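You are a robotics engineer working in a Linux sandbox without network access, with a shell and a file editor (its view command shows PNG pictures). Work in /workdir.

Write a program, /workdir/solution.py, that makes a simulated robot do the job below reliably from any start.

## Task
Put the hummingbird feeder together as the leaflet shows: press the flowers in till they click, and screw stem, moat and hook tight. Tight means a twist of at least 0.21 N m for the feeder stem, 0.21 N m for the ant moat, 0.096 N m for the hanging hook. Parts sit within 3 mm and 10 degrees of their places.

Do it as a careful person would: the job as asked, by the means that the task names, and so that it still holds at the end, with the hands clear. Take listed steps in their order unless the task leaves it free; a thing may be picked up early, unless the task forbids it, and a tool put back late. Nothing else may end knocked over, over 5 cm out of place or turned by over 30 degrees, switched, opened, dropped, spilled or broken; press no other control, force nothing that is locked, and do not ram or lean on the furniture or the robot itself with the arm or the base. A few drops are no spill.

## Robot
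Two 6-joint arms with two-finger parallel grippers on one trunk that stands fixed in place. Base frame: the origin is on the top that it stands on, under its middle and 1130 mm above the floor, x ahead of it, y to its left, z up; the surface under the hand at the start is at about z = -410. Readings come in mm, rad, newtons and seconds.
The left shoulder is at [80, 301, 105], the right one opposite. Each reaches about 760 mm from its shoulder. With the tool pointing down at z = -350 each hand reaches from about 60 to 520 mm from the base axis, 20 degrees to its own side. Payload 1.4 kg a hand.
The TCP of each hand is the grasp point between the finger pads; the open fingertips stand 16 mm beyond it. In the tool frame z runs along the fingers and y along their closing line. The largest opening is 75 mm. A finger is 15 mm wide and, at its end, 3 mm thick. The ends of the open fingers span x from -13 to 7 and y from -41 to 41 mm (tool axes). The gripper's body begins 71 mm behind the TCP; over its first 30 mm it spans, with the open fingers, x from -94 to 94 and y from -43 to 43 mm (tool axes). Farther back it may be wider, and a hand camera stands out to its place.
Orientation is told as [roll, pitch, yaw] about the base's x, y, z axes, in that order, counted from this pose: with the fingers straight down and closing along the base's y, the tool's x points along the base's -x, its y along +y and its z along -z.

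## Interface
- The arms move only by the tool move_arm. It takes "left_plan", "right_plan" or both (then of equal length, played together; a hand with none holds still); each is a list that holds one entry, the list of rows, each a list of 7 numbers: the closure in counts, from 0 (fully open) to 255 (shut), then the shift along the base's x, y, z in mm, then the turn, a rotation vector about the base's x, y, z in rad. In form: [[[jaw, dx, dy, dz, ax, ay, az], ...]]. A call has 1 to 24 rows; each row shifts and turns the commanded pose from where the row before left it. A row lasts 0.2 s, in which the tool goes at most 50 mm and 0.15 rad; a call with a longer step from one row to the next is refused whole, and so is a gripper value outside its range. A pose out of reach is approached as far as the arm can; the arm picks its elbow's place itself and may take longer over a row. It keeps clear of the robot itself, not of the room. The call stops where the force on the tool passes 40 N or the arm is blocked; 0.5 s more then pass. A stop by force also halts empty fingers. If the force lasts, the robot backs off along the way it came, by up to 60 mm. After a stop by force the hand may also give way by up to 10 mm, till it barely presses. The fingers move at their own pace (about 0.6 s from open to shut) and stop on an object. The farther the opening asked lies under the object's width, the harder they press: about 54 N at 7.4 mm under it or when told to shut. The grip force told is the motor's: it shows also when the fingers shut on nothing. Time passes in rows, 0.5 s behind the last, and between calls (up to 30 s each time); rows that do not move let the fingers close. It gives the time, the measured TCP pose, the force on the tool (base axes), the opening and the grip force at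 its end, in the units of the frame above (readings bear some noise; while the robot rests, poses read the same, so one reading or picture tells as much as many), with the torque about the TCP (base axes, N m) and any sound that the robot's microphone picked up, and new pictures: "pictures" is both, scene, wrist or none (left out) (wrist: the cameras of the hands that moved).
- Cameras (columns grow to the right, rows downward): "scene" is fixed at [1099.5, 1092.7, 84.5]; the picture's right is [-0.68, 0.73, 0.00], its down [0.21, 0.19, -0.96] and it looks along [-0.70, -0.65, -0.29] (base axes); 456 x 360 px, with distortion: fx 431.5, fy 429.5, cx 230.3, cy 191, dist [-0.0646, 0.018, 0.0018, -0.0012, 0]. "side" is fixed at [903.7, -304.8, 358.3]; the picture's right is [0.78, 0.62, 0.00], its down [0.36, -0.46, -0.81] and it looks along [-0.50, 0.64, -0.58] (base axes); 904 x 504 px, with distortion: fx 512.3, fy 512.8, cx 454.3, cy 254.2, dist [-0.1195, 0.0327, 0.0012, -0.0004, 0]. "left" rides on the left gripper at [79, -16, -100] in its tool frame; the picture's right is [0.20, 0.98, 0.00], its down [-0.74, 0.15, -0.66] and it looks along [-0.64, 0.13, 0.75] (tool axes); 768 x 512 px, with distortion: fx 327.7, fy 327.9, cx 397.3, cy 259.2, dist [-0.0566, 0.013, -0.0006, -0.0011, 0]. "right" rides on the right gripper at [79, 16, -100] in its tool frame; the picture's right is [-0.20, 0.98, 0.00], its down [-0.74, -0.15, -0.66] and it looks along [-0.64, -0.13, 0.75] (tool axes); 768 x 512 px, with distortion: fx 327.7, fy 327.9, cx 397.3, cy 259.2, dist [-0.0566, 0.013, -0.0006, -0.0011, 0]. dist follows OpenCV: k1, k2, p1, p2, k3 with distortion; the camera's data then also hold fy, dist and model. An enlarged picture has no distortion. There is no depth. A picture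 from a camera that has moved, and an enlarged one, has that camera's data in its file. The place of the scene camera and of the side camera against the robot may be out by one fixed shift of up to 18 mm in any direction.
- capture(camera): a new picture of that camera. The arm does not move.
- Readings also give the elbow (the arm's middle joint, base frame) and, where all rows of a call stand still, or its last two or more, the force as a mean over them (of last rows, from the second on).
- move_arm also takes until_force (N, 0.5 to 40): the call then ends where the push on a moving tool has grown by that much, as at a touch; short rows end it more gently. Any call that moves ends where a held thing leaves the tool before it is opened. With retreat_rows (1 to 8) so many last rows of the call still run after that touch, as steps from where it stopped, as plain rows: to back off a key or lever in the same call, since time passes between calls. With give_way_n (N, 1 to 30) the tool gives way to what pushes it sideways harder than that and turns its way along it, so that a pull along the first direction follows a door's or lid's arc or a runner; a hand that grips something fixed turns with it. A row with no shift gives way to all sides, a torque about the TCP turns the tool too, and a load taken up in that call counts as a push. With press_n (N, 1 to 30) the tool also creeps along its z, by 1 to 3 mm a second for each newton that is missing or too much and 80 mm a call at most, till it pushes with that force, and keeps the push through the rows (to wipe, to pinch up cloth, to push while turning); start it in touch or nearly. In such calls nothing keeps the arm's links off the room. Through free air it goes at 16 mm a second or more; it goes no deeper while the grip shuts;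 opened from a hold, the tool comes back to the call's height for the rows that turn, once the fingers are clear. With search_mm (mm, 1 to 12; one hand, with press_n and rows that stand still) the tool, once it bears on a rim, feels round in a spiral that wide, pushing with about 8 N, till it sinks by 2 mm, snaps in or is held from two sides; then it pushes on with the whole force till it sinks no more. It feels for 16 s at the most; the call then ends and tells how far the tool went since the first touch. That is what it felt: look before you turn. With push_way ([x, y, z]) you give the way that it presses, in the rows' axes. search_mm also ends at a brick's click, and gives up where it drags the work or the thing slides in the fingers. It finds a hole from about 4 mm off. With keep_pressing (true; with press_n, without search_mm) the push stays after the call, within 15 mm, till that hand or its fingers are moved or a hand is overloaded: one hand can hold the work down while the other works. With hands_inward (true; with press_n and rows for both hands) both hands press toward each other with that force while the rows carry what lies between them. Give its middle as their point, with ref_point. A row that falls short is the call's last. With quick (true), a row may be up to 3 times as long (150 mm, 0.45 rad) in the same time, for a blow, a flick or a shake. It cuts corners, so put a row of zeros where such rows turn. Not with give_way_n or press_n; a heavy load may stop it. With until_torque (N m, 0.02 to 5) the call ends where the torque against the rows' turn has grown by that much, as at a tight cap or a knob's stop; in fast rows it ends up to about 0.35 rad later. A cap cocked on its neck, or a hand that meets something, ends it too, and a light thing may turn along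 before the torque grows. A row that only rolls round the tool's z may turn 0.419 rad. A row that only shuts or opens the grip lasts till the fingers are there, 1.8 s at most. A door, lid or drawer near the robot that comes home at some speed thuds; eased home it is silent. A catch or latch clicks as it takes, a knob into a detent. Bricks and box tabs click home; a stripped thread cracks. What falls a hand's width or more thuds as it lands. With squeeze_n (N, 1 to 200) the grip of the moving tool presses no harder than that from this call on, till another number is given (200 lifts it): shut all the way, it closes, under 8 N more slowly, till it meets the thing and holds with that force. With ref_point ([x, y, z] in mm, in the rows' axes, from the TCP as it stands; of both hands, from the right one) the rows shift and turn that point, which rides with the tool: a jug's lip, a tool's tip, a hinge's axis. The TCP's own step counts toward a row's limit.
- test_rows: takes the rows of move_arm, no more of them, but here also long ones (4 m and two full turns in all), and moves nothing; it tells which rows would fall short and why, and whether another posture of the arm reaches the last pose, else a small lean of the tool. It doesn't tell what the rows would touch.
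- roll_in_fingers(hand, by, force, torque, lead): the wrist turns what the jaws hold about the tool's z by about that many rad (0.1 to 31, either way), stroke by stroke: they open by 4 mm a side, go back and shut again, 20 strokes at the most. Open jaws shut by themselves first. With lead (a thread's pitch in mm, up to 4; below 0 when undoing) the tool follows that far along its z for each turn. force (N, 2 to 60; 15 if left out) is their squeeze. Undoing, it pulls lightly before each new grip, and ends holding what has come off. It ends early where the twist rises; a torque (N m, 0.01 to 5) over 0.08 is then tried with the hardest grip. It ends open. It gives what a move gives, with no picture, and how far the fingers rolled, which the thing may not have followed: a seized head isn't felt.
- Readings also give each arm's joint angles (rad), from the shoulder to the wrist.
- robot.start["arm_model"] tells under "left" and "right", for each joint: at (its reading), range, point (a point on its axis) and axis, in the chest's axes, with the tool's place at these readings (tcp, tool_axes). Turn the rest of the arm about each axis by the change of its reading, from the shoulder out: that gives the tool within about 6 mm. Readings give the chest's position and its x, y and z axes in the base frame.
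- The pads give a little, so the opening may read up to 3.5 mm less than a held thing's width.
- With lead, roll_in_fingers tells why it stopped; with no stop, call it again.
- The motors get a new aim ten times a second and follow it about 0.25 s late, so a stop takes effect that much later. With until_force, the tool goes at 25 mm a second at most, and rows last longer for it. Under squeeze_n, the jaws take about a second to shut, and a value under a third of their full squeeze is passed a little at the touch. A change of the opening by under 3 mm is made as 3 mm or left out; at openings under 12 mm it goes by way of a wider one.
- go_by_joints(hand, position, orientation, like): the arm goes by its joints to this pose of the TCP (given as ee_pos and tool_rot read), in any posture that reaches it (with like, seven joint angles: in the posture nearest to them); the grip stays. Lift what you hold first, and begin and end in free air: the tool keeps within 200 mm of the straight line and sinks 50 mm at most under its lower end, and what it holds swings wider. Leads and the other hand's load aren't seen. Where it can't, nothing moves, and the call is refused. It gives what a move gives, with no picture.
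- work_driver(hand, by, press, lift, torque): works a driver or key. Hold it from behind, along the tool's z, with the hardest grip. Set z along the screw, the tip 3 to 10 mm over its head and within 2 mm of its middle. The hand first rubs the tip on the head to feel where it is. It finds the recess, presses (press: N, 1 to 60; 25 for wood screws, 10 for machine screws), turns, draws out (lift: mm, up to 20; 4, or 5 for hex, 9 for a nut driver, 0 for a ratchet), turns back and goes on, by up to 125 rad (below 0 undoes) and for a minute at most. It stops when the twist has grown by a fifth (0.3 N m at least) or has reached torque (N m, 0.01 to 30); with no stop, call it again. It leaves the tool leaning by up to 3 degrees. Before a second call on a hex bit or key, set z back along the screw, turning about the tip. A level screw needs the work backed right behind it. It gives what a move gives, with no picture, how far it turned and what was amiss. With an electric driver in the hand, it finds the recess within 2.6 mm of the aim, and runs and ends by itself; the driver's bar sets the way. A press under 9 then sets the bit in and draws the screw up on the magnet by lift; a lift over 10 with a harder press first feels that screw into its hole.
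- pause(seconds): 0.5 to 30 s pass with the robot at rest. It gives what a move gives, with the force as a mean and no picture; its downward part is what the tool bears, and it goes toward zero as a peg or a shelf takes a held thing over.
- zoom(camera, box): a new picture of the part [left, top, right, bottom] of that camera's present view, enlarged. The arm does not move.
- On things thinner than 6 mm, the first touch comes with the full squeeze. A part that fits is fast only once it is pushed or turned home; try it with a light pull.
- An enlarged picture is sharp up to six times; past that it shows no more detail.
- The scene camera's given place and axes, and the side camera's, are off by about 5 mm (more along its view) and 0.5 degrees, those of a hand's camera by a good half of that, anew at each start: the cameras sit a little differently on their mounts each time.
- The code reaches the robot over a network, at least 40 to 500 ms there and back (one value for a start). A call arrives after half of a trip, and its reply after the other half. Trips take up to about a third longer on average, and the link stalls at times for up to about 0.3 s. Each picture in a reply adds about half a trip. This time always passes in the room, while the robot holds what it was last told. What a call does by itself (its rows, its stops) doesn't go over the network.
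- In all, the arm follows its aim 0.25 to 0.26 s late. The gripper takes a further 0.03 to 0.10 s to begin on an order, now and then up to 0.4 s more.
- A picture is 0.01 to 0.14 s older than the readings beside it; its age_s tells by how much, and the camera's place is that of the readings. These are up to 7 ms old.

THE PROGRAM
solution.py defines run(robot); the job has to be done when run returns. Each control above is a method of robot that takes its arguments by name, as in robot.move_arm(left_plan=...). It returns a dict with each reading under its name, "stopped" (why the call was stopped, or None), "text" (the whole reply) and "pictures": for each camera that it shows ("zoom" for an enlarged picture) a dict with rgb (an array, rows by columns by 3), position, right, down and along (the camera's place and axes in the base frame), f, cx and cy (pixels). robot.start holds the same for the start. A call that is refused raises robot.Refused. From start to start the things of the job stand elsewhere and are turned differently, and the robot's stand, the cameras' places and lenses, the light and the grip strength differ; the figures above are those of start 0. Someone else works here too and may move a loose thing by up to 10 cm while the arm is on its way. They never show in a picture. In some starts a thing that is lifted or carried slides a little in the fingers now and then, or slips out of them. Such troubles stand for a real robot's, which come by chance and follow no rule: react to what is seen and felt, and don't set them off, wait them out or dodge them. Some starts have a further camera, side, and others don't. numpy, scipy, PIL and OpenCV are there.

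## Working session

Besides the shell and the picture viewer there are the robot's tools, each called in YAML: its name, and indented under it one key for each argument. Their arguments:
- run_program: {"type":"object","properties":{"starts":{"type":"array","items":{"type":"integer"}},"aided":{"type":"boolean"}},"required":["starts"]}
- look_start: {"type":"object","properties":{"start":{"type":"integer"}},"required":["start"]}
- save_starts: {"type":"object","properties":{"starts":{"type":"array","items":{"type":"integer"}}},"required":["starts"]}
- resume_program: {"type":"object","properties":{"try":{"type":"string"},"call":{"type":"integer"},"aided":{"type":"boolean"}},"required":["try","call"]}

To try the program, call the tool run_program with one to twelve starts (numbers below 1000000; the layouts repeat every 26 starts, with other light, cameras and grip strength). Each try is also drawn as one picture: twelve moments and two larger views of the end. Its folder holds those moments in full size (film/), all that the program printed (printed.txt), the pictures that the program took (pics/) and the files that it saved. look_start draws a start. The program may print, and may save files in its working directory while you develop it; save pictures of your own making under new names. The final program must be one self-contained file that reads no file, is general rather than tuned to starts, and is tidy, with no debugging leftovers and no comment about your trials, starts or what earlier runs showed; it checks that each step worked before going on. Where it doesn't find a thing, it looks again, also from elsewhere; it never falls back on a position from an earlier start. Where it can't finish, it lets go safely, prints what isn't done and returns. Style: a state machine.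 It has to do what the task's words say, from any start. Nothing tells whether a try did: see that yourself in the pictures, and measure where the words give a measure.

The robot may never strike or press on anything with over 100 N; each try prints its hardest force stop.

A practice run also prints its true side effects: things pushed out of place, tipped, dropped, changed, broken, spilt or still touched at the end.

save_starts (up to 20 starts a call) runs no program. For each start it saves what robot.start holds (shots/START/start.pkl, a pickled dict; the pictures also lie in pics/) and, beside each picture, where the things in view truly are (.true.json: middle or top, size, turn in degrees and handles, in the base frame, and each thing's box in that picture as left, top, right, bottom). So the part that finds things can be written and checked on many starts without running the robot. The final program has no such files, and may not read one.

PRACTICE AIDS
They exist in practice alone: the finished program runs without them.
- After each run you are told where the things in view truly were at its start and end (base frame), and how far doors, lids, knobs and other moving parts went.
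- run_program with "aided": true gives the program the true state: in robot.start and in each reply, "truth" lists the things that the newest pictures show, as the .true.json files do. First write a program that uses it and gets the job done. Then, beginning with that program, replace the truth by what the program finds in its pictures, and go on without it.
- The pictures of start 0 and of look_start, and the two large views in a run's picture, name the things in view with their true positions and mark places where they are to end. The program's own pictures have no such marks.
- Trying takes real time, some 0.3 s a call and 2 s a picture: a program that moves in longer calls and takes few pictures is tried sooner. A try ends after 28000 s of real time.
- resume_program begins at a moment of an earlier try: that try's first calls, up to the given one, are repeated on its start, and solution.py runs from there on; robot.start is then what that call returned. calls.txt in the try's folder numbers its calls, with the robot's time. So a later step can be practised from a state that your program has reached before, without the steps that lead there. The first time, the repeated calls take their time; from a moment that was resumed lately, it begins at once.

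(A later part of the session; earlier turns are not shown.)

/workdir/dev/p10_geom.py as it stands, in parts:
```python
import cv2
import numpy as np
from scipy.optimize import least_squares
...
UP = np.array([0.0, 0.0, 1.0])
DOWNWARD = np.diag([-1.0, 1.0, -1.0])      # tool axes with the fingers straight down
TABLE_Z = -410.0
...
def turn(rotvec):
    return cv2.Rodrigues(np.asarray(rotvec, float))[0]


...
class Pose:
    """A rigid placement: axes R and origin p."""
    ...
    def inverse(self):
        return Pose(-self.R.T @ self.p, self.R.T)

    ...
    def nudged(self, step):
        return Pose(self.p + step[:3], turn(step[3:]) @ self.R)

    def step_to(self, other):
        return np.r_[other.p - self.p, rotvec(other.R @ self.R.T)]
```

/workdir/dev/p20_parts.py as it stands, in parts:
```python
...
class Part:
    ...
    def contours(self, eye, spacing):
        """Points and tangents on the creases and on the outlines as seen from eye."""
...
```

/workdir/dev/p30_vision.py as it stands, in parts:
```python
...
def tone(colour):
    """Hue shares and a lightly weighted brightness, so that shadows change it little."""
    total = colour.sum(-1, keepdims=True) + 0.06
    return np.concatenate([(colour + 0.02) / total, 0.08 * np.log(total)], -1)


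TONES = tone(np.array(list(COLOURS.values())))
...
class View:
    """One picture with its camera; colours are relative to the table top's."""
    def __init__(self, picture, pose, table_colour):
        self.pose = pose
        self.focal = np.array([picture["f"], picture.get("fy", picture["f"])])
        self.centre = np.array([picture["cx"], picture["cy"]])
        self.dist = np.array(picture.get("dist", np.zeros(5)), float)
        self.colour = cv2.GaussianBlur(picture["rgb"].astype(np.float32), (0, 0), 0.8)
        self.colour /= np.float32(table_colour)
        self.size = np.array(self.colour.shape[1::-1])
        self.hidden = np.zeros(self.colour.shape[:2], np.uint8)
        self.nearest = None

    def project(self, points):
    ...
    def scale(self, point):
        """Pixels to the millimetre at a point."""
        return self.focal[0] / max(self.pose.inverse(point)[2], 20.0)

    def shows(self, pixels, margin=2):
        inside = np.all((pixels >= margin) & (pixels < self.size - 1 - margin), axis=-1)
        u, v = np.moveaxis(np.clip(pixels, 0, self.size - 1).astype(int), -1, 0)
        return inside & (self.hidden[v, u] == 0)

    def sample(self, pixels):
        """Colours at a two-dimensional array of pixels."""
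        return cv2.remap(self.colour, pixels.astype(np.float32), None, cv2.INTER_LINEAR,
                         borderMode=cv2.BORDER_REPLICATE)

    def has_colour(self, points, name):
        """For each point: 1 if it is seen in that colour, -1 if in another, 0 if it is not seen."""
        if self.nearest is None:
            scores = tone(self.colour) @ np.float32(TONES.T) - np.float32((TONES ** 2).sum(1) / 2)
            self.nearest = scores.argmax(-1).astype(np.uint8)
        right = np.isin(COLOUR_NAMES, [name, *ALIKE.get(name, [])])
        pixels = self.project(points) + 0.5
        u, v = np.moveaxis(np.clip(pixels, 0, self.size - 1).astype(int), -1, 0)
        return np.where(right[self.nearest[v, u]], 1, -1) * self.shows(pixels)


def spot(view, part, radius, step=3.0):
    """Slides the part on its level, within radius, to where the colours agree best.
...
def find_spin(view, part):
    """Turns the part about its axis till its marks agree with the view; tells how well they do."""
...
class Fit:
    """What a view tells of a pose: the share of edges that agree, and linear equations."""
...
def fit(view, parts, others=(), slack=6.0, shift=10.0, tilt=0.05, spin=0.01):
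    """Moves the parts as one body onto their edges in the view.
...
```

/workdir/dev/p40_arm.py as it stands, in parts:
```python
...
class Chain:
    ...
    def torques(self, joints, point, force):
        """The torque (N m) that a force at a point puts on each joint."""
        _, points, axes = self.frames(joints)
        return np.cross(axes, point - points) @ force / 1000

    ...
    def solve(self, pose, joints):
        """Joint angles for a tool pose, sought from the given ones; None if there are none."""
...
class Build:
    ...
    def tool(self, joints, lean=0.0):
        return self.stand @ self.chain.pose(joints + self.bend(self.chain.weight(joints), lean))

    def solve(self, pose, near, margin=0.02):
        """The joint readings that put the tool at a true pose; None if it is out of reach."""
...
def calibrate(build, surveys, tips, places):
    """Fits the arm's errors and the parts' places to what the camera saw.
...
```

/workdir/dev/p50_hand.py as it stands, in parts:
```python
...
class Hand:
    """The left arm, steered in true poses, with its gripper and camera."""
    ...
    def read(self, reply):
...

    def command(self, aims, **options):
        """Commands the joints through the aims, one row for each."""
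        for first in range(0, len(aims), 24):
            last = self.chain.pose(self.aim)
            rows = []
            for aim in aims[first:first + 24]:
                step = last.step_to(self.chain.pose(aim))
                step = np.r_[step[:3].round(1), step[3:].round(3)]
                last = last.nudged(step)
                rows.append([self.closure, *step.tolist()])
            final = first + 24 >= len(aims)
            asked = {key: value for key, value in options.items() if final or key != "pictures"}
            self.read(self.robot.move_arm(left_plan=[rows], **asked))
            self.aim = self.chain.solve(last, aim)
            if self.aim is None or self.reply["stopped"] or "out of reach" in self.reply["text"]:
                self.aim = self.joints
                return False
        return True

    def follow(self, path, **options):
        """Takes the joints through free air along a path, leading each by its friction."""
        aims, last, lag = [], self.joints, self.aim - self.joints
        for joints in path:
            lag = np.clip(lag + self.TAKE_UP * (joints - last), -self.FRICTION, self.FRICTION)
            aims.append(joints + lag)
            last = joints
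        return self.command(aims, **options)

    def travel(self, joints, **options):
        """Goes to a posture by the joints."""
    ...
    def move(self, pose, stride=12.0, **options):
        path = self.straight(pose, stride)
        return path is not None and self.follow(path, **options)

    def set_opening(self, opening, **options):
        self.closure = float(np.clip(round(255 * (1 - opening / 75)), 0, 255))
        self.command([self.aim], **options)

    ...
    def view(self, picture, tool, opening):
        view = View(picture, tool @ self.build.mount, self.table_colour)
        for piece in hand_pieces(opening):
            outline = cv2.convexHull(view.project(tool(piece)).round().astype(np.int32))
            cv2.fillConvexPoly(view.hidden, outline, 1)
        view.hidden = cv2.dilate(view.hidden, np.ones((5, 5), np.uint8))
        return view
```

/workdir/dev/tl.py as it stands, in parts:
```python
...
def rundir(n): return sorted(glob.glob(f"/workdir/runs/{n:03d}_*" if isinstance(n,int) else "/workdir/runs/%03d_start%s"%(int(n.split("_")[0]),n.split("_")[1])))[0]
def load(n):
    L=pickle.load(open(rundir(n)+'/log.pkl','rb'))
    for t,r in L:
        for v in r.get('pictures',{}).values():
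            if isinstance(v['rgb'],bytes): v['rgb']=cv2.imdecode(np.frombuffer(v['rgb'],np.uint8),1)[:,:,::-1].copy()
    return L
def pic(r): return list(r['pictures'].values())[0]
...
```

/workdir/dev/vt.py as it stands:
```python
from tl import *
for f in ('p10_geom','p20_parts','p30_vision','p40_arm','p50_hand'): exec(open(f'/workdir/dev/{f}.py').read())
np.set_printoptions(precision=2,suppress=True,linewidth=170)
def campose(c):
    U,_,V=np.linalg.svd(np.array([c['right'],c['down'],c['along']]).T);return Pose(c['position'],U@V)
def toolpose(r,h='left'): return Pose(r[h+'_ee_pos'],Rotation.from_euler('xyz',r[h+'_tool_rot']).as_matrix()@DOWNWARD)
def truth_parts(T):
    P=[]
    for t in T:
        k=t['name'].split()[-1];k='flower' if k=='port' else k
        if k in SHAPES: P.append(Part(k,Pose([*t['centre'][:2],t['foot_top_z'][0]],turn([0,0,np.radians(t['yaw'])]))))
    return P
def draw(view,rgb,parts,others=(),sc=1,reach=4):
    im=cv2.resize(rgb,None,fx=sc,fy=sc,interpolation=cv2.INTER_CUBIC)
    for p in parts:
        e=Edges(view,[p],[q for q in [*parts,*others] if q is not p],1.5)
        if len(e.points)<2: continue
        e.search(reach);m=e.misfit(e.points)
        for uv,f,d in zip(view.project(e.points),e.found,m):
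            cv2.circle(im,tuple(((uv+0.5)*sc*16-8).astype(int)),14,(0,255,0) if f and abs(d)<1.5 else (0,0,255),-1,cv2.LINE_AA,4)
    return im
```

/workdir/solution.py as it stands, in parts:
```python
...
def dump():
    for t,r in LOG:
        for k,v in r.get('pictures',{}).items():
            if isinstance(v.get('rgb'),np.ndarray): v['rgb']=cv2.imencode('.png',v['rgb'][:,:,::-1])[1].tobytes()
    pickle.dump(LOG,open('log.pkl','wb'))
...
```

```bash
cd /workdir/dev; python - <<'E'
s=open('p30_vision.py').read()
s=s.replace('''    def has_colour(self''','''    def hide(self, points):
        """Leaves out of account what lies behind the hull of these points."""
        if np.all(self.pose.inverse(points)[:, 2] > 5):
            outline = cv2.convexHull(self.project(points).round().astype(np.int32))
            cv2.fillConvexPoly(self.hidden, outline, 1)
            cv2.polylines(self.hidden, [outline], True, 1, 4)

    def without(self, parts):
        view = copy.copy(self)
        view.hidden = self.hidden.copy()
        for part in parts:
            view.hide(part.contours(self.pose.p, 8.0)[0])
        return view

    def has_colour(self''')
s=s.replace('''        self.nearest = None
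''','''        scores = tone(self.colour) @ np.float32(TONES.T) - np.float32((TONES ** 2).sum(1) / 2)
        self.nearest = scores.argmax(-1).astype(np.uint8)
''')
s=s.replace('''        if self.nearest is None:
            scores = tone(self.colour) @ np.float32(TONES.T) - np.float32((TONES ** 2).sum(1) / 2)
            self.nearest = scores.argmax(-1).astype(np.uint8)
''','')
s+='''

def measure(view, part, others, radius, sink=1.0, tilt=0.008):
    """Fits a standing part that is within radius of where it is thought to be."""
    if not view.shows(view.project(part.middle), -part.radius * view.scale(part.middle) / 2):
        return Fit(part.pose, 0.0, np.zeros((7, 7)))
    if radius > 4:
        part.pose = spot(view, part, radius)[0]
    for slack in (5.0, 1.5):
        if part.kind == "flower":
            find_spin(view, part)
        result = fit(view, [part], others, slack, np.array([8, 8, sink]), tilt,
                     spin=0.2 if part.kind == "flower" else 0.01)
    return result


def search(views, part, known, others=(), **leeway):
    """Seeks a part all over the table, apart from the known ones; tells whether it was found."""
    found = []
    for view in views:
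        masked = view.without(known)
        for x, y in itertools.product(range(250, 620, 120), range(-100, 870, 120)):
            trial = Part(part.kind, Pose([x, y, part.pose.p[2]], part.pose.R))
            if view.pose.inverse(trial.middle)[2] > 60 and view.shows(view.project(trial.middle), -90):
                found.append((*spot(masked, trial, 60, 4), view))
    for pose, score, view in sorted(found, key=lambda entry: -entry[1])[:5]:
        trial = Part(part.kind, pose)
        if score > 0.35 and measure(view, trial, [*known, *others], 0, **leeway).share > 0.55:
            part.pose = trial.pose
            return True
    return False


def find_fingertip(view, point):
    """The pixel of a dark fingertip near a point; the view is given in tool axes."""
    y, z = np.mgrid[-9:9:0.1, -18:12:0.1]
    plane = point + np.stack([0 * y, y, z], -1)
    level = view.sample(view.project(plane)).max(-1)
    dark = level < (np.percentile(level[:, :40], 20) + np.median(level[:, -40:])) / 2
    _, labels = cv2.connectedComponents(cv2.morphologyEx(np.uint8(dark), cv2.MORPH_OPEN,
                                                         np.ones((7, 7), np.uint8)))
    finger = labels == np.bincount(labels[:, :40].ravel(), dark[:, :40].ravel()).argmax()
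    end = z[finger].max()
    cap = finger & (z > end - 0.8)
    if end > 11 or np.ptp(y[cap]) > 4.5:
        return None
    return view.project(point + [0, y[cap].mean(), end + 0.05])
'''
open('p30_vision.py','w').write(s)
s=open('p10_geom.py').read()
s=s.replace("import cv2\n","import copy\nimport itertools\n\nimport cv2\n")
open('p10_geom.py','w').write(s)
s=open('p50_hand.py').read()
s=s.replace('''            outline = cv2.convexHull(view.project(tool(piece)).round().astype(np.int32))
            cv2.fillConvexPoly(view.hidden, outline, 1)
        view.hidden = cv2.dilate(view.hidden, np.ones((5, 5), np.uint8))
        return view
''','''            view.hide(tool(piece))
        return view

    def posture(self, point, yaw=0.0, tilt=0.0):
        """Joints for the tool at a point, turned by yaw from facing outward and tilted forward."""
        return self.build.solve(Pose(point, self.facing(point, yaw, tilt)),
                                np.array([-self.bearing(point), 1.2, 1.3, 0.5, 1.57, yaw]))

    def bearing(self, point):
        x, y, _ = point - self.chain.points[0]
        return np.arctan2(y, x)

    def facing(self, point, yaw=0.0, tilt=0.0):
        return turn(UP * (self.bearing(point) + yaw)) @ turn([0, -tilt, 0]) @ DOWNWARD
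''')
open('p50_hand.py','w').write(s)
E
cat > p60_survey.py <<'E'

# ---------------------------------------------------------------- getting one's bearings

# Outlooks: bearing (deg) and distance from the arm's base, height, yaw and tilt (deg) of the tool.
OVERVIEW = [(0, 300, -110, 0, -12), (-40, 310, -110, 0, -12), (45, 340, -110, 0, -12)]
CLOSE_UPS = [(48, 440, -240, 0, 10), (42, 400, -240, 80, 0), (20, 370, -230, -75, 0),
             (5, 280, -260, 0, 20), (0, 400, -240, 60, -15), (-15, 400, -230, 100, 0),
             (-40, 400, -250, 0, 0), (-35, 300, -240, -50, 15), (-25, 290, -250, 20, 25),
             (-5, 330, -270, 0, -5)]
LANDMARKS = ["dish", "ring", "guard", "cover", "shade", "moat", "stem"]


class Trouble(Exception):
    """Something that the program cannot set right."""


def park_right_arm(robot):
    shift = np.array([300, -250, 112]) - robot.start["right_ee_pos"]
    count = int(np.linalg.norm(shift) / 35) + 1
    robot.move_arm(right_plan=[[[0, *(shift / count).tolist(), 0, 0, 0]] * count])


def visit(hand, outlook):
    """Takes a picture from an outlook; returns it with the joint readings."""
    bearing, distance, z, yaw, tilt = outlook
    point = hand.chain.points[0] * [1, 1, 0] + turn(UP * np.radians(bearing)) @ [distance, 0, z]
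    joints = hand.posture(point, np.radians(yaw), np.radians(tilt))
    if joints is not None:
        hand.travel(joints)
    hand.command([hand.aim], pictures="wrist")
    return hand.reply["pictures"]["left"], hand.joints, hand.lean, hand.opening


def shot_view(hand, shot):
    picture, joints, lean, opening = shot
    return hand.view(picture, hand.build.tool(joints, lean), opening)


def table_colour(view):
    """The commonest colour on the part of the table before the arm."""
    points = np.stack(np.mgrid[260:500:6, 100:550:6, TABLE_Z:TABLE_Z + 1], -1).reshape(1, -1, 3)
    pixels = view.project(points)
    return np.median(view.sample(pixels)[view.shows(pixels)], 0)


def see_fingertips(hand):
    """Pixels of both fingertips at several openings, which tie the camera to the fingers."""
    tips = []
    for opening in (20, 48, 75):
        hand.set_opening(opening)
        picture = hand.robot.zoom(camera="left", box=[250, 120, 550, 320])["pictures"]["zoom"]
        view = View(picture, hand.build.mount, hand.table_colour)
        for side in (-1, 1):
            point = (FINGERTIP + [0, hand.opening / 2, 0]) * [1, side, 1]
            pixel = find_fingertip(view, point)
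            if pixel is not None:
                tips.append((view, point, pixel))
    return tips


def survey(hand):
    """Looks over the table and learns the arm's errors; returns views and the parts found."""
    shots = [visit(hand, OVERVIEW[0])]
    hand.table_colour = table_colour(shot_view(hand, shots[0]))
    tips = see_fingertips(hand)
    shots += [visit(hand, outlook) for outlook in OVERVIEW[1:] + CLOSE_UPS]
    tips += see_fingertips(hand)
    if len(tips) < 4:
        raise Trouble("the fingertips cannot be made out")
    views = [shot_view(hand, shot) for shot in shots[:len(OVERVIEW)]]
    parts = [Part(kind, Pose([0, 0, TABLE_Z])) for kind in LANDMARKS]
    places = {part.kind: part.pose.p for part in parts if search(views, part, [], sink=8, tilt=0.03)}
    for radius, sink, tilt in ((60, 8, 0.03), (8, 2, 0.01)):
        surveys = []
        for shot in shots:
            view = shot_view(hand, shot)
            parts = [Part(kind, Pose(place)) for kind, place in places.items()]
            fits = {part.kind: measure(view, part, [other for other in parts if other is not part],
                                       radius, sink, tilt) for part in parts}
            fits = {kind: result for kind, result in fits.items() if result.share > 0.65}
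            if fits:
                surveys.append((shot[1], shot[2], view.pose, fits))
        if len(surveys) < 6:
            raise Trouble("too few of the parts are in sight")
        hand.build, places, scatter = calibrate(hand.build, surveys, tips, places)
        note("survey", [len(s[3]) for s in surveys], len(tips), round(scatter, 2))
    return ([shot_view(hand, shot) for shot in shots],
            [Part(kind, Pose(place)) for kind, place in places.items()])
E
cat > d00_dev.py <<'E'

import pickle,traceback,time,sys,base64,zlib
np.set_printoptions(precision=2,suppress=True,linewidth=200)
NOTES=[];CALLS=[]
def note(*a):
    t=f"[{len(CALLS)}] "+" ".join(f"{x:.2f}" if isinstance(x,float) else str(x) for x in a);NOTES.append(t)
    if ECHO: print(t)
ECHO=False
def slim(r):
    r=dict(r)
    if r.get('pictures'):
        r['pictures']={k:dict(v,rgb=cv2.imencode('.png',np.ascontiguousarray(v['rgb'][:,:,::-1]),[cv2.IMWRITE_PNG_COMPRESSION,1])[1].tobytes()) for k,v in r['pictures'].items()}
    return r
class Spy:
    def __init__(s,robot): s.robot=robot;s.start=robot.start;s.Refused=robot.Refused;s.truth=robot.start.get('truth')
    def __getattr__(s,name):
        def call(**k):
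            r=getattr(s.robot,name)(**k);CALLS.append((name,k,slim(r)))
            if r.get('truth'): s.truth=r['truth']
            return r
        return call
def spied(fn):
    def run(robot):
        spy=Spy(robot)
        try: fn(spy)
        except Exception: note(traceback.format_exc());print(NOTES[-1][-1200:])
        if not getattr(robot,'replay',0):
            pickle.dump((slim(robot.start),CALLS),open('calls.pkl','wb'));open('notes.txt','w').write("\n".join(NOTES)+"\n")
    return run
E
cat > ex5.py <<'E'
@spied
def run(robot):
    park_right_arm(robot);H=Hand(robot)
    views,parts=survey(H)
    note('errors',H.build.errors[0],np.degrees(H.build.errors[1:9]),H.build.errors[9:13]*1000,H.build.errors[13:16],np.degrees(H.build.errors[16:]))
    for p in parts: note(p.kind,p.pose.p)
    # positioning accuracy
    rng=np.random.default_rng(1)
    base=np.array([340,250,-300.]);R=H.facing(base)
    for i in range(8):
        tgt=Pose(base+rng.normal(size=3)*(10 if i%2 else 2),R);E=[]
        for k in range(4):
            H.move(tgt);e=tgt.step_to(H.pose);E.append(np.r_[e[:3],np.degrees(np.linalg.norm(e[3:]))].round(1))
        note('settle',*E)
    # press on the table
    H.set_opening(0)
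    cand=[np.array([x,y,TABLE_Z]) for x in range(300,420,10) for y in range(150,480,10)]
    spot_=max(cand,key=lambda c:min(np.linalg.norm(c-p.pose.p)-p.radius for p in parts)-0.3*abs(c[1]-230))
    for yaw,tilt in ((0,0),(0,0.3),(1.2,0)):
        R=H.facing(spot_,yaw,tilt);tip=np.array([0,0,16.]) if not tilt else np.array([5,0,16.])
        at=lambda h:Pose(spot_+UP*h-R@tip,R)
        H.move(Pose(H.pose.p*[1,1,0]+UP*-280,H.pose.R),25);H.move(at(120),25);H.move(at(8));H.move(at(4))
        q0=H.build.solve(at(4),H.joints);a0=H.aim-q0
        for h in (2,0,-2,-4,-7,-10,-15,-20,-26,-32):
            q=H.build.solve(at(h),H.joints);H.command([q+a0]*3)
            note('press',yaw,tilt,h,'tip',H.pose(tip)-spot_,'F',H.force,'T',H.reply['left_ft_torque'],'lag',(H.aim-H.joints)*1000,'tau',H.chain.torques(H.joints,H.chain.pose(H.joints)(tip),H.force),H.reply['stopped'])
            if H.force[2]>28 or H.reply['stopped']: break
        H.move(at(30))
E
cat > mk.sh <<'E'
#!/bin/bash
cd /workdir/dev; cat p[0-9][0-9]_*.py d00_dev.py "$@" > ../solution.py
E
cat > replay.py <<'E'
"""python replay.py RUN : runs ../solution.py against the recorded replies"""
from tl import *
import sys
def fat(r):
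    r=dict(r)
    if r.get('pictures'): r['pictures']={k:dict(v,rgb=cv2.imdecode(np.frombuffer(v['rgb'],np.uint8),1)[:,:,::-1].copy()) for k,v in r['pictures'].items()}
    return r
class End(BaseException): pass
class Rep:
    replay=1
    class Refused(Exception): pass
    def __init__(s,n,stop=None):
        st,s.calls=pickle.load(open(rundir(n)+'/calls.pkl','rb'));s.start=fat(st);s.i=0;s.stop=stop
    def __getattr__(s,name):
        def call(**k):
            if s.i>=len(s.calls) or s.i==s.stop: raise End('end')
            n,kk,r=s.calls[s.i];s.i+=1
            if n!=name or kk.get('pictures')!=k.get('pictures'): raise End(f'diverged at {s.i}: {n} vs {name}')
            return fat(r)
        return call
if __name__=='__main__':
    G={};exec(open(sys.argv[2] if len(sys.argv)>2 else '/workdir/solution.py').read(),G);G['ECHO']=True
    try: G['run'](Rep(sys.argv[1]))
    except End as e: print(e)
E
./mk.sh ex5.py; cat > an15.py <<'E'
from vt import *
exec(open('p60_survey.py').read())
S=pickle.load(open('/workdir/shots/0/start.pkl','rb'))
class Rb: start=S
H=Hand(Rb)
for b,d,z,y,t in OVERVIEW+CLOSE_UPS:
    p=H.chain.points[0]*[1,1,0]+turn(UP*np.radians(b))@[d,0,z];q=H.posture(p,np.radians(y),np.radians(t));print(p,q,None if q is None else (H.build.tool(q)@H.build.mount).p)
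for s in (0,29,58,87):
    L=load(f'7_{s}')
    for i,(t,r) in enumerate(L):
        if t in('jaw0','jaw128','jaw200'):
            v=View(pic(L[i+1][1]),toolpose(r).inverse@campose(r['pictures']['left']),[150,150,150]);o=[]
            for sd in(-1,1):
                pt=(FINGERTIP+[0,r['left_grip_width']/2,0])*[1,sd,1];px=find_fingertip(v,pt);o.append(None if px is None else (px-v.project(pt))/v.scale(pt))
            print(s,o)
E
python an15.py
```

```text
[ 359.9  300.  -110. ] [0.   0.8  1.76 0.79 1.57 0.  ] [303.64 282.49   5.32]
[ 297.37  100.74 -110.  ] [0.7  0.83 1.71 0.82 1.57 0.  ] [243.02 123.49   5.32]
[ 300.32  540.42 -110.  ] [-0.79  0.92  1.52  0.91  1.57  0.  ] [272.91 488.25   5.32]
[ 354.32  626.98 -240.  ] [-0.84  1.24  1.39  0.33  1.57  0.  ] [ 303.5   544.38 -154.15]
[ 357.16  567.65 -240.  ] [-0.84  1.18  1.58  0.38  1.57  1.29] [ 413.86  509.92 -138.9 ]
[ 407.59  426.55 -230.  ] [-0.24  1.09  1.75  0.3   1.57 -1.2 ] [ 347.92  481.22 -128.9 ]
[ 338.83  324.4  -260.  ] [-0.09  1.06  2.36 -0.64  1.57  0.  ] [ 231.93  297.48 -192.01]
[ 459.9  300.  -240. ] [-0.17  1.37  1.2   0.74  1.37  0.86] [ 449.98  247.82 -121.9 ]
[ 446.27  196.47 -230.  ] [0.15 1.11 1.69 0.34 1.57 1.64] [ 456.81  116.24 -128.9 ]
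[ 366.32   42.88 -250.  ] [0.7  1.29 1.35 0.5  1.57 0.  ] [ 294.53   80.27 -148.89]
[ 305.65  127.93 -240.  ] [ 0.61  0.98  2.21 -0.22  1.37 -0.86] [ 279.26  228.5  -162.79]
[ 322.73  177.44 -250.  ] [ 0.48  1.04  2.4  -0.72  1.73  0.36] [ 207.29  169.98 -191.76]
[ 388.64  271.24 -270.  ] [0.09 1.26 1.61 0.36 1.57 0.  ] [ 317.48  259.89 -162.4 ]
0 [array([-4.63, -2.73]), array([1.19, 2.52])]
0 [array([0.43, 2.67]), array([1.12, 2.57])]
0 [array([0.56, 2.64]), array([0.95, 2.59])]
29 [None, array([-2.12, -1.  ])]
29 [array([-2.1 , -0.51]), array([-1.94, -0.81])]
29 [array([-2.19, -0.63]), array([-2.04, -0.77])]
58 [array([ 9.86, -2.12]), array([3.86, 0.92])]
58 [array([2.05, 0.82]), array([3.54, 0.81])]
58 [array([2.3 , 0.81]), array([3.42, 0.9 ])]
87 [array([-2.62, -1.08]), array([-2.34, -1.19])]
87 [array([-2.51, -1.28]), array([-2.35, -1.41])]
87 [array([-2.65, -1.41]), array([-2.18, -1.32])]
```

```bash
cd /workdir/dev; python - <<'E'
s=open('p30_vision.py').read()
s=s.replace('''    level = view.sample(view.project(plane)).max(-1)
''','''    colour = view.sample(view.project(plane))
    level = np.minimum(colour.max(-1) + 2 * np.ptp(colour, axis=-1), 1.0)
''')
open('p30_vision.py','w').write(s)
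E
python an15.py | tail -12; ./mk.sh ex5.py
```

```text
0 [array([0.21, 2.86]), array([1.15, 2.62])]
0 [array([0.48, 2.86]), array([1.02, 2.66])]
0 [array([0.6 , 2.88]), array([0.89, 2.81])]
29 [array([-2.06, -0.34]), array([-2.07, -0.88])]
29 [array([-2.18, -0.36]), array([-1.95, -0.7 ])]
29 [array([-2.17, -0.47]), array([-1.99, -0.65])]
58 [array([1.25, 1.01]), array([3.85, 1.03])]
58 [array([2.1, 1. ]), array([3.52, 0.97])]
58 [array([2.22, 0.91]), array([3.33, 0.99])]
87 [array([-2.65, -0.92]), array([-2.37, -1.09])]
87 [array([-2.52, -1.17]), array([-2.37, -1.3 ])]
87 [array([-2.7 , -1.25]), array([-2.2 , -1.22])]
```

run_program:
  starts: [0,29]
  aided: true

```text
start 0: the program ran to its end; ended at 128 s after 88 calls; force stops 0; side effects: none; picture: runs/008_start0/film.png
truly, at the start (base frame, mm): nectar dish middle [343.0, 367.0, -379.0], turned 89.0 degrees; perch ring middle [258.0, 118.0, -404.0], turned 116.0 degrees; insect guard middle [495.0, 176.0, -402.0], turned 92.0 degrees; feeder cover middle [308.0, 529.0, -398.0], turned 86.0 degrees; sun shade middle [368.0, 720.0, -393.0], turned 60.0 degrees; flower port middle [476.0, 516.0, -394.0], turned 97.0 degrees; flower port middle [471.0, 552.0, -394.0], turned 97.0 degrees; flower port middle [466.0, 587.0, -394.0], turned 97.0 degrees; flower port middle [436.0, 511.0, -394.0], turned 97.0 degrees; flower port middle [431.0, 546.0, -394.0], turned 97.0 degrees; flower port middle [427.0, 582.0, -394.0], turned 97.0 degrees; feeder stem middle [470.0, 305.0, -361.0], turned 86.0 degrees; ant moat middle [458.0, 17.0, -390.0], turned 87.0 degrees; hanging hook middle [521.0, 389.0, -381.0], turned 82.0 degrees
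truly, at the end (base frame, mm): nectar dish middle [343.0, 367.0, -379.0], turned 89.0 degrees; perch ring middle [223.0, 69.0, -404.0], turned 116.0 degrees; insect guard middle [495.0, 176.0, -402.0], turned 92.0 degrees; feeder cover middle [308.0, 529.0, -398.0], turned 86.0 degrees; sun shade middle [368.0, 720.0, -393.0], turned 60.0 degrees; flower port middle [476.0, 516.0, -394.0], turned 97.0 degrees; flower port middle [471.0, 552.0, -394.0], turned 97.0 degrees; flower port middle [466.0, 587.0, -394.0], turned 97.0 degrees; flower port middle [436.0, 511.0, -394.0], turned 97.0 degrees; flower port middle [431.0, 546.0, -394.0], turned 97.0 degrees; flower port middle [427.0, 582.0, -394.0], turned 97.0 degrees; feeder stem middle [470.0, 305.0, -361.0], turned 86.0 degrees; ant moat middle [458.0, 17.0, -390.0], turned 87.0 degrees; hanging hook middle [521.0, 389.0, -381.0], turned 82.0 degrees; flower holder middle [451.0, 549.0, -403.0], turned 97.0 degrees; leaflet middle [101.0, 489.0, -277.0], turned 87.0 degrees
[87] Traceback (most recent call last):
  File "solution.py", line 868, in run
    try: fn(spy)
         ~~^^^^^
  File "solution.py", line 900, in run
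    H.move(at(30))
    ~~~~~~^^^^^^^^
  File "solution.py", line 728, in move
    return path is not None and self.follow(path, **options)
                                ~~~~~~~~~~~^^^^^^^^^^^^^^^^^
  File "solution.py", line 703, in follow
    return self.command(aims, **options)
           ~~~~~~~~~~~~^^^^^^^^^^^^^^^^^
  File "solution.py", line 689, in command
    self.read(self.robot.move_arm(left_plan=[rows], **asked))
              ~~~~~~~~~~~~~~~~~~~^^^^^^^^^^^^^^^^^^^^^^^^^^^
  File "solution.py", line 861, in call
    r=getattr(s.robot,name)(**k);CALLS.append((name,k,slim(r)))
           ~~~~~~~~~~~~^^
Refused: row 1 steps farther than a row can; nothing moved

start 29: the program ran to its end; ended at 138 s after 88 calls; force stops 0; side effects: none; picture: runs/008_start29/film.png
truly, at the start (base frame, mm): nectar dish middle [312.0, 325.0, -379.0], turned 83.0 degrees; perch ring middle [289.0, 49.0, -404.0], turned 119.0 degrees; insect guard middle [494.0, 123.0, -402.0], turned 101.0 degrees; feeder cover middle [291.0, 537.0, -398.0], turned 81.0 degrees; sun shade middle [365.0, 737.0, -393.0], turned 113.0 degrees; flower port middle [477.0, 484.0, -394.0], turned 95.0 degrees; flower port middle [474.0, 520.0, -394.0], turned 95.0 degrees; flower port middle [471.0, 556.0, -394.0], turned 95.0 degrees; flower port middle [438.0, 480.0, -394.0], turned 95.0 degrees; flower port middle [434.0, 516.0, -394.0], turned 95.0 degrees; flower port middle [431.0, 552.0, -394.0], turned 95.0 degrees; feeder stem middle [430.0, 266.0, -361.0], turned 57.0 degrees; ant moat middle [512.0, 7.0, -390.0], turned 89.0 degrees; hanging hook middle [454.0, 343.0, -381.0], turned 85.0 degrees
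truly, at the end (base frame, mm): nectar dish middle [312.0, 325.0, -379.0], turned 83.0 degrees; perch ring middle [289.0, 49.0, -404.0], turned 119.0 degrees; insect guard middle [494.0, 123.0, -402.0], turned 101.0 degrees; feeder cover middle [291.0, 537.0, -398.0], turned 81.0 degrees; sun shade middle [365.0, 737.0, -393.0], turned 113.0 degrees; flower port middle [477.0, 484.0, -394.0], turned 95.0 degrees; flower port middle [474.0, 520.0, -394.0], turned 95.0 degrees; flower port middle [471.0, 556.0, -394.0], turned 95.0 degrees; flower port middle [438.0, 480.0, -394.0], turned 95.0 degrees; flower port middle [434.0, 516.0, -394.0], turned 95.0 degrees; flower port middle [431.0, 552.0, -394.0], turned 95.0 degrees; feeder stem middle [430.0, 266.0, -361.0], turned 57.0 degrees; ant moat middle [512.0, 7.0, -390.0], turned 89.0 degrees; hanging hook middle [454.0, 343.0, -381.0], turned 85.0 degrees; flower holder middle [454.0, 518.0, -403.0], turned 95.0 degrees; leaflet middle [62.0, 406.0, -277.0], turned 86.0 degrees
[87] Traceback (most recent call last):
  File "solution.py", line 868, in run
    try: fn(spy)
         ~~^^^^^
  File "solution.py", line 900, in run
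    H.move(at(30))
    ~~~~~~^^^^^^^^
  File "solution.py", line 728, in move
    return path is not None and self.follow(path, **options)
                                ~~~~~~~~~~~^^^^^^^^^^^^^^^^^
  File "solution.py", line 703, in follow
    return self.command(aims, **options)
           ~~~~~~~~~~~~^^^^^^^^^^^^^^^^^
  File "solution.py", line 689, in command
    self.read(self.robot.move_arm(left_plan=[rows], **asked))
              ~~~~~~~~~~~~~~~~~~~^^^^^^^^^^^^^^^^^^^^^^^^^^^
  File "solution.py", line 861, in call
    r=getattr(s.robot,name)(**k);CALLS.append((name,k,slim(r)))
           ~~~~~~~~~~~~^^
Refused: row 1 steps farther than a row can; nothing moved
```

```bash
cd /workdir/runs; cut -c1-215 008_start0/notes.txt | head -48; head -11 008_start29/notes.txt| cut -c1-215 ; grep press 008_start29/notes.txt | cut -c1-200 | head -22
```

```text
cut: 008_start0/notes.txt: No such file or directory
head: cannot open '008_start29/notes.txt' for reading: No such file or directory
grep: 008_start29/notes.txt: No such file or directory
```

```bash
cd /workdir/runs; ls -la 008_start0 008_start29; cat 008_start0/printed.txt | tail -5
```

```text
008_start0:
total 1492
drwxr-xr-x  4 agent agent    4096 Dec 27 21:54 .
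drwxr-xr-x 13 agent agent    4096 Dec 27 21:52 ..
-rw-r--r--  1 agent agent    1637 Jan  1  1970 calls.txt
drwxr-xr-x  2 agent agent    4096 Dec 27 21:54 film
-rw-r--r--  1 agent agent 1457517 Jan  1  1970 film.png
drwxr-xr-x  2 agent agent    4096 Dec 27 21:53 pics
-rw-r--r--  1 agent agent     999 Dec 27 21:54 printed.txt
-rw-r--r--  1 agent agent   41705 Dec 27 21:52 solution.py

008_start29:
total 1488
drwxr-xr-x  4 agent agent    4096 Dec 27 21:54 .
drwxr-xr-x 13 agent agent    4096 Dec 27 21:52 ..
-rw-r--r--  1 agent agent    1645 Jan  1  1970 calls.txt
drwxr-xr-x  2 agent agent    4096 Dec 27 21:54 film
-rw-r--r--  1 agent agent 1451522 Jan  1  1970 film.png
drwxr-xr-x  2 agent agent    4096 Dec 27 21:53 pics
-rw-r--r--  1 agent agent     999 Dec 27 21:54 printed.txt
-rw-r--r--  1 agent agent   41705 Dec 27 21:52 solution.py
           ~~~~~~~~~~~~^^
Refused: row 1 steps farther than a row can; nothing moved
```

```bash
cd /workdir/dev; sed -i "s/getattr(robot,'replay',0)/getattr(type(robot),'replay',0)/" d00_dev.py; python - <<'E'
s=open('p50_hand.py').read()
old=s[s.index('    def command('):s.index('    def follow(')]
new='''    def command(self, aims, pictures="none", **options):
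        """Commands the joints through the aims; tells whether the arm was left to do so."""
        last, rows = self.chain.pose(self.aim), []
        for aim in aims:
            goal = self.chain.pose(aim)
            length = np.linalg.norm(last.step_to(goal).reshape(2, 3), axis=1)
            for left in range(int(np.max(length / [48, 0.145])) + 1, 0, -1):
                step = last.step_to(goal) / left
                step = np.r_[step[:3].round(1), step[3:].round(3)]
                last = last.nudged(step)
                rows.append([self.closure, *step.tolist()])
        while rows:
            plan, rows = rows[:24], rows[24:]
            self.read(self.robot.move_arm(left_plan=[plan], pictures="none" if rows else pictures,
                                          **options))
            if self.reply["stopped"] or "out of reach" in self.reply["text"]:
                self.aim = self.joints
                return False
        reached = self.chain.solve(last, aim)
        self.aim = aim if reached is None else reached
        return True

'''
s=s.replace(old,new)
open('p50_hand.py','w').write(s)
E
./mk.sh ex5.py
```

```text
(no output)
```

run_program:
  starts: [0,29]
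  aided: true

```text
start 0: the program ran to its end; ended at 171 s after 116 calls; force stops 0; side effects: none; picture: runs/009_start0/film.png
truly, at the start (base frame, mm): nectar dish middle [343.0, 367.0, -379.0], turned 89.0 degrees; perch ring middle [258.0, 118.0, -404.0], turned 116.0 degrees; insect guard middle [495.0, 176.0, -402.0], turned 92.0 degrees; feeder cover middle [308.0, 529.0, -398.0], turned 86.0 degrees; sun shade middle [368.0, 720.0, -393.0], turned 60.0 degrees; flower port middle [476.0, 516.0, -394.0], turned 97.0 degrees; flower port middle [471.0, 552.0, -394.0], turned 97.0 degrees; flower port middle [466.0, 587.0, -394.0], turned 97.0 degrees; flower port middle [436.0, 511.0, -394.0], turned 97.0 degrees; flower port middle [431.0, 546.0, -394.0], turned 97.0 degrees; flower port middle [427.0, 582.0, -394.0], turned 97.0 degrees; feeder stem middle [470.0, 305.0, -361.0], turned 86.0 degrees; ant moat middle [458.0, 17.0, -390.0], turned 87.0 degrees; hanging hook middle [521.0, 389.0, -381.0], turned 82.0 degrees
truly, at the end (base frame, mm): nectar dish middle [343.0, 367.0, -379.0], turned 89.0 degrees; perch ring middle [258.0, 118.0, -404.0], turned 116.0 degrees; insect guard middle [495.0, 176.0, -402.0], turned 92.0 degrees; feeder cover middle [308.0, 529.0, -398.0], turned 86.0 degrees; sun shade middle [368.0, 720.0, -393.0], turned 60.0 degrees; flower port middle [476.0, 516.0, -394.0], turned 97.0 degrees; flower port middle [471.0, 552.0, -394.0], turned 97.0 degrees; flower port middle [466.0, 587.0, -394.0], turned 97.0 degrees; flower port middle [436.0, 511.0, -394.0], turned 97.0 degrees; flower port middle [431.0, 546.0, -394.0], turned 97.0 degrees; flower port middle [427.0, 582.0,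 -394.0], turned 97.0 degrees; feeder stem middle [470.0, 305.0, -361.0], turned 86.0 degrees; ant moat middle [458.0, 17.0, -390.0], turned 87.0 degrees; hanging hook middle [521.0, 389.0, -381.0], turned 82.0 degrees; flower holder middle [451.0, 549.0, -403.0], turned 97.0 degrees; leaflet middle [101.0, 489.0, -277.0], turned 87.0 degrees

start 29: the program ran to its end; ended at 183 s after 116 calls; force stops 0; side effects: none; picture: runs/009_start29/film.png
truly, at the start (base frame, mm): nectar dish middle [312.0, 325.0, -379.0], turned 83.0 degrees; perch ring middle [289.0, 49.0, -404.0], turned 119.0 degrees; insect guard middle [494.0, 123.0, -402.0], turned 101.0 degrees; feeder cover middle [291.0, 537.0, -398.0], turned 81.0 degrees; sun shade middle [365.0, 737.0, -393.0], turned 113.0 degrees; flower port middle [477.0, 484.0, -394.0], turned 95.0 degrees; flower port middle [474.0, 520.0, -394.0], turned 95.0 degrees; flower port middle [471.0, 556.0, -394.0], turned 95.0 degrees; flower port middle [438.0, 480.0, -394.0], turned 95.0 degrees; flower port middle [434.0, 516.0, -394.0], turned 95.0 degrees; flower port middle [431.0, 552.0, -394.0], turned 95.0 degrees; feeder stem middle [430.0, 266.0, -361.0], turned 57.0 degrees; ant moat middle [512.0, 7.0, -390.0], turned 89.0 degrees; hanging hook middle [454.0, 343.0, -381.0], turned 85.0 degrees
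truly, at the end (base frame, mm): nectar dish middle [312.0, 325.0, -379.0], turned 83.0 degrees; perch ring middle [289.0, 49.0, -404.0], turned 119.0 degrees; insect guard middle [507.0, 188.0, -402.0], turned 104.0 degrees; feeder cover middle [291.0, 537.0, -398.0], turned 81.0 degrees; sun shade middle [365.0, 737.0, -393.0], turned 113.0 degrees; flower port middle [477.0, 484.0, -394.0], turned 95.0 degrees; flower port middle [474.0, 520.0, -394.0], turned 95.0 degrees; flower port middle [471.0, 556.0, -394.0], turned 95.0 degrees; flower port middle [438.0, 480.0, -394.0], turned 95.0 degrees; flower port middle [434.0, 516.0, -394.0], turned 95.0 degrees; flower port middle [431.0, 552.0, -394.0], turned 95.0 degrees; feeder stem middle [491.0, 252.0, -398.0], turned 80.0 degrees; ant moat middle [512.0, 7.0, -390.0], turned 89.0 degrees; hanging hook middle [454.0, 343.0, -381.0], turned 85.0 degrees; flower holder middle [454.0, 518.0, -403.0], turned 95.0 degrees; leaflet middle [62.0, 406.0, -277.0], turned 86.0 degrees
```

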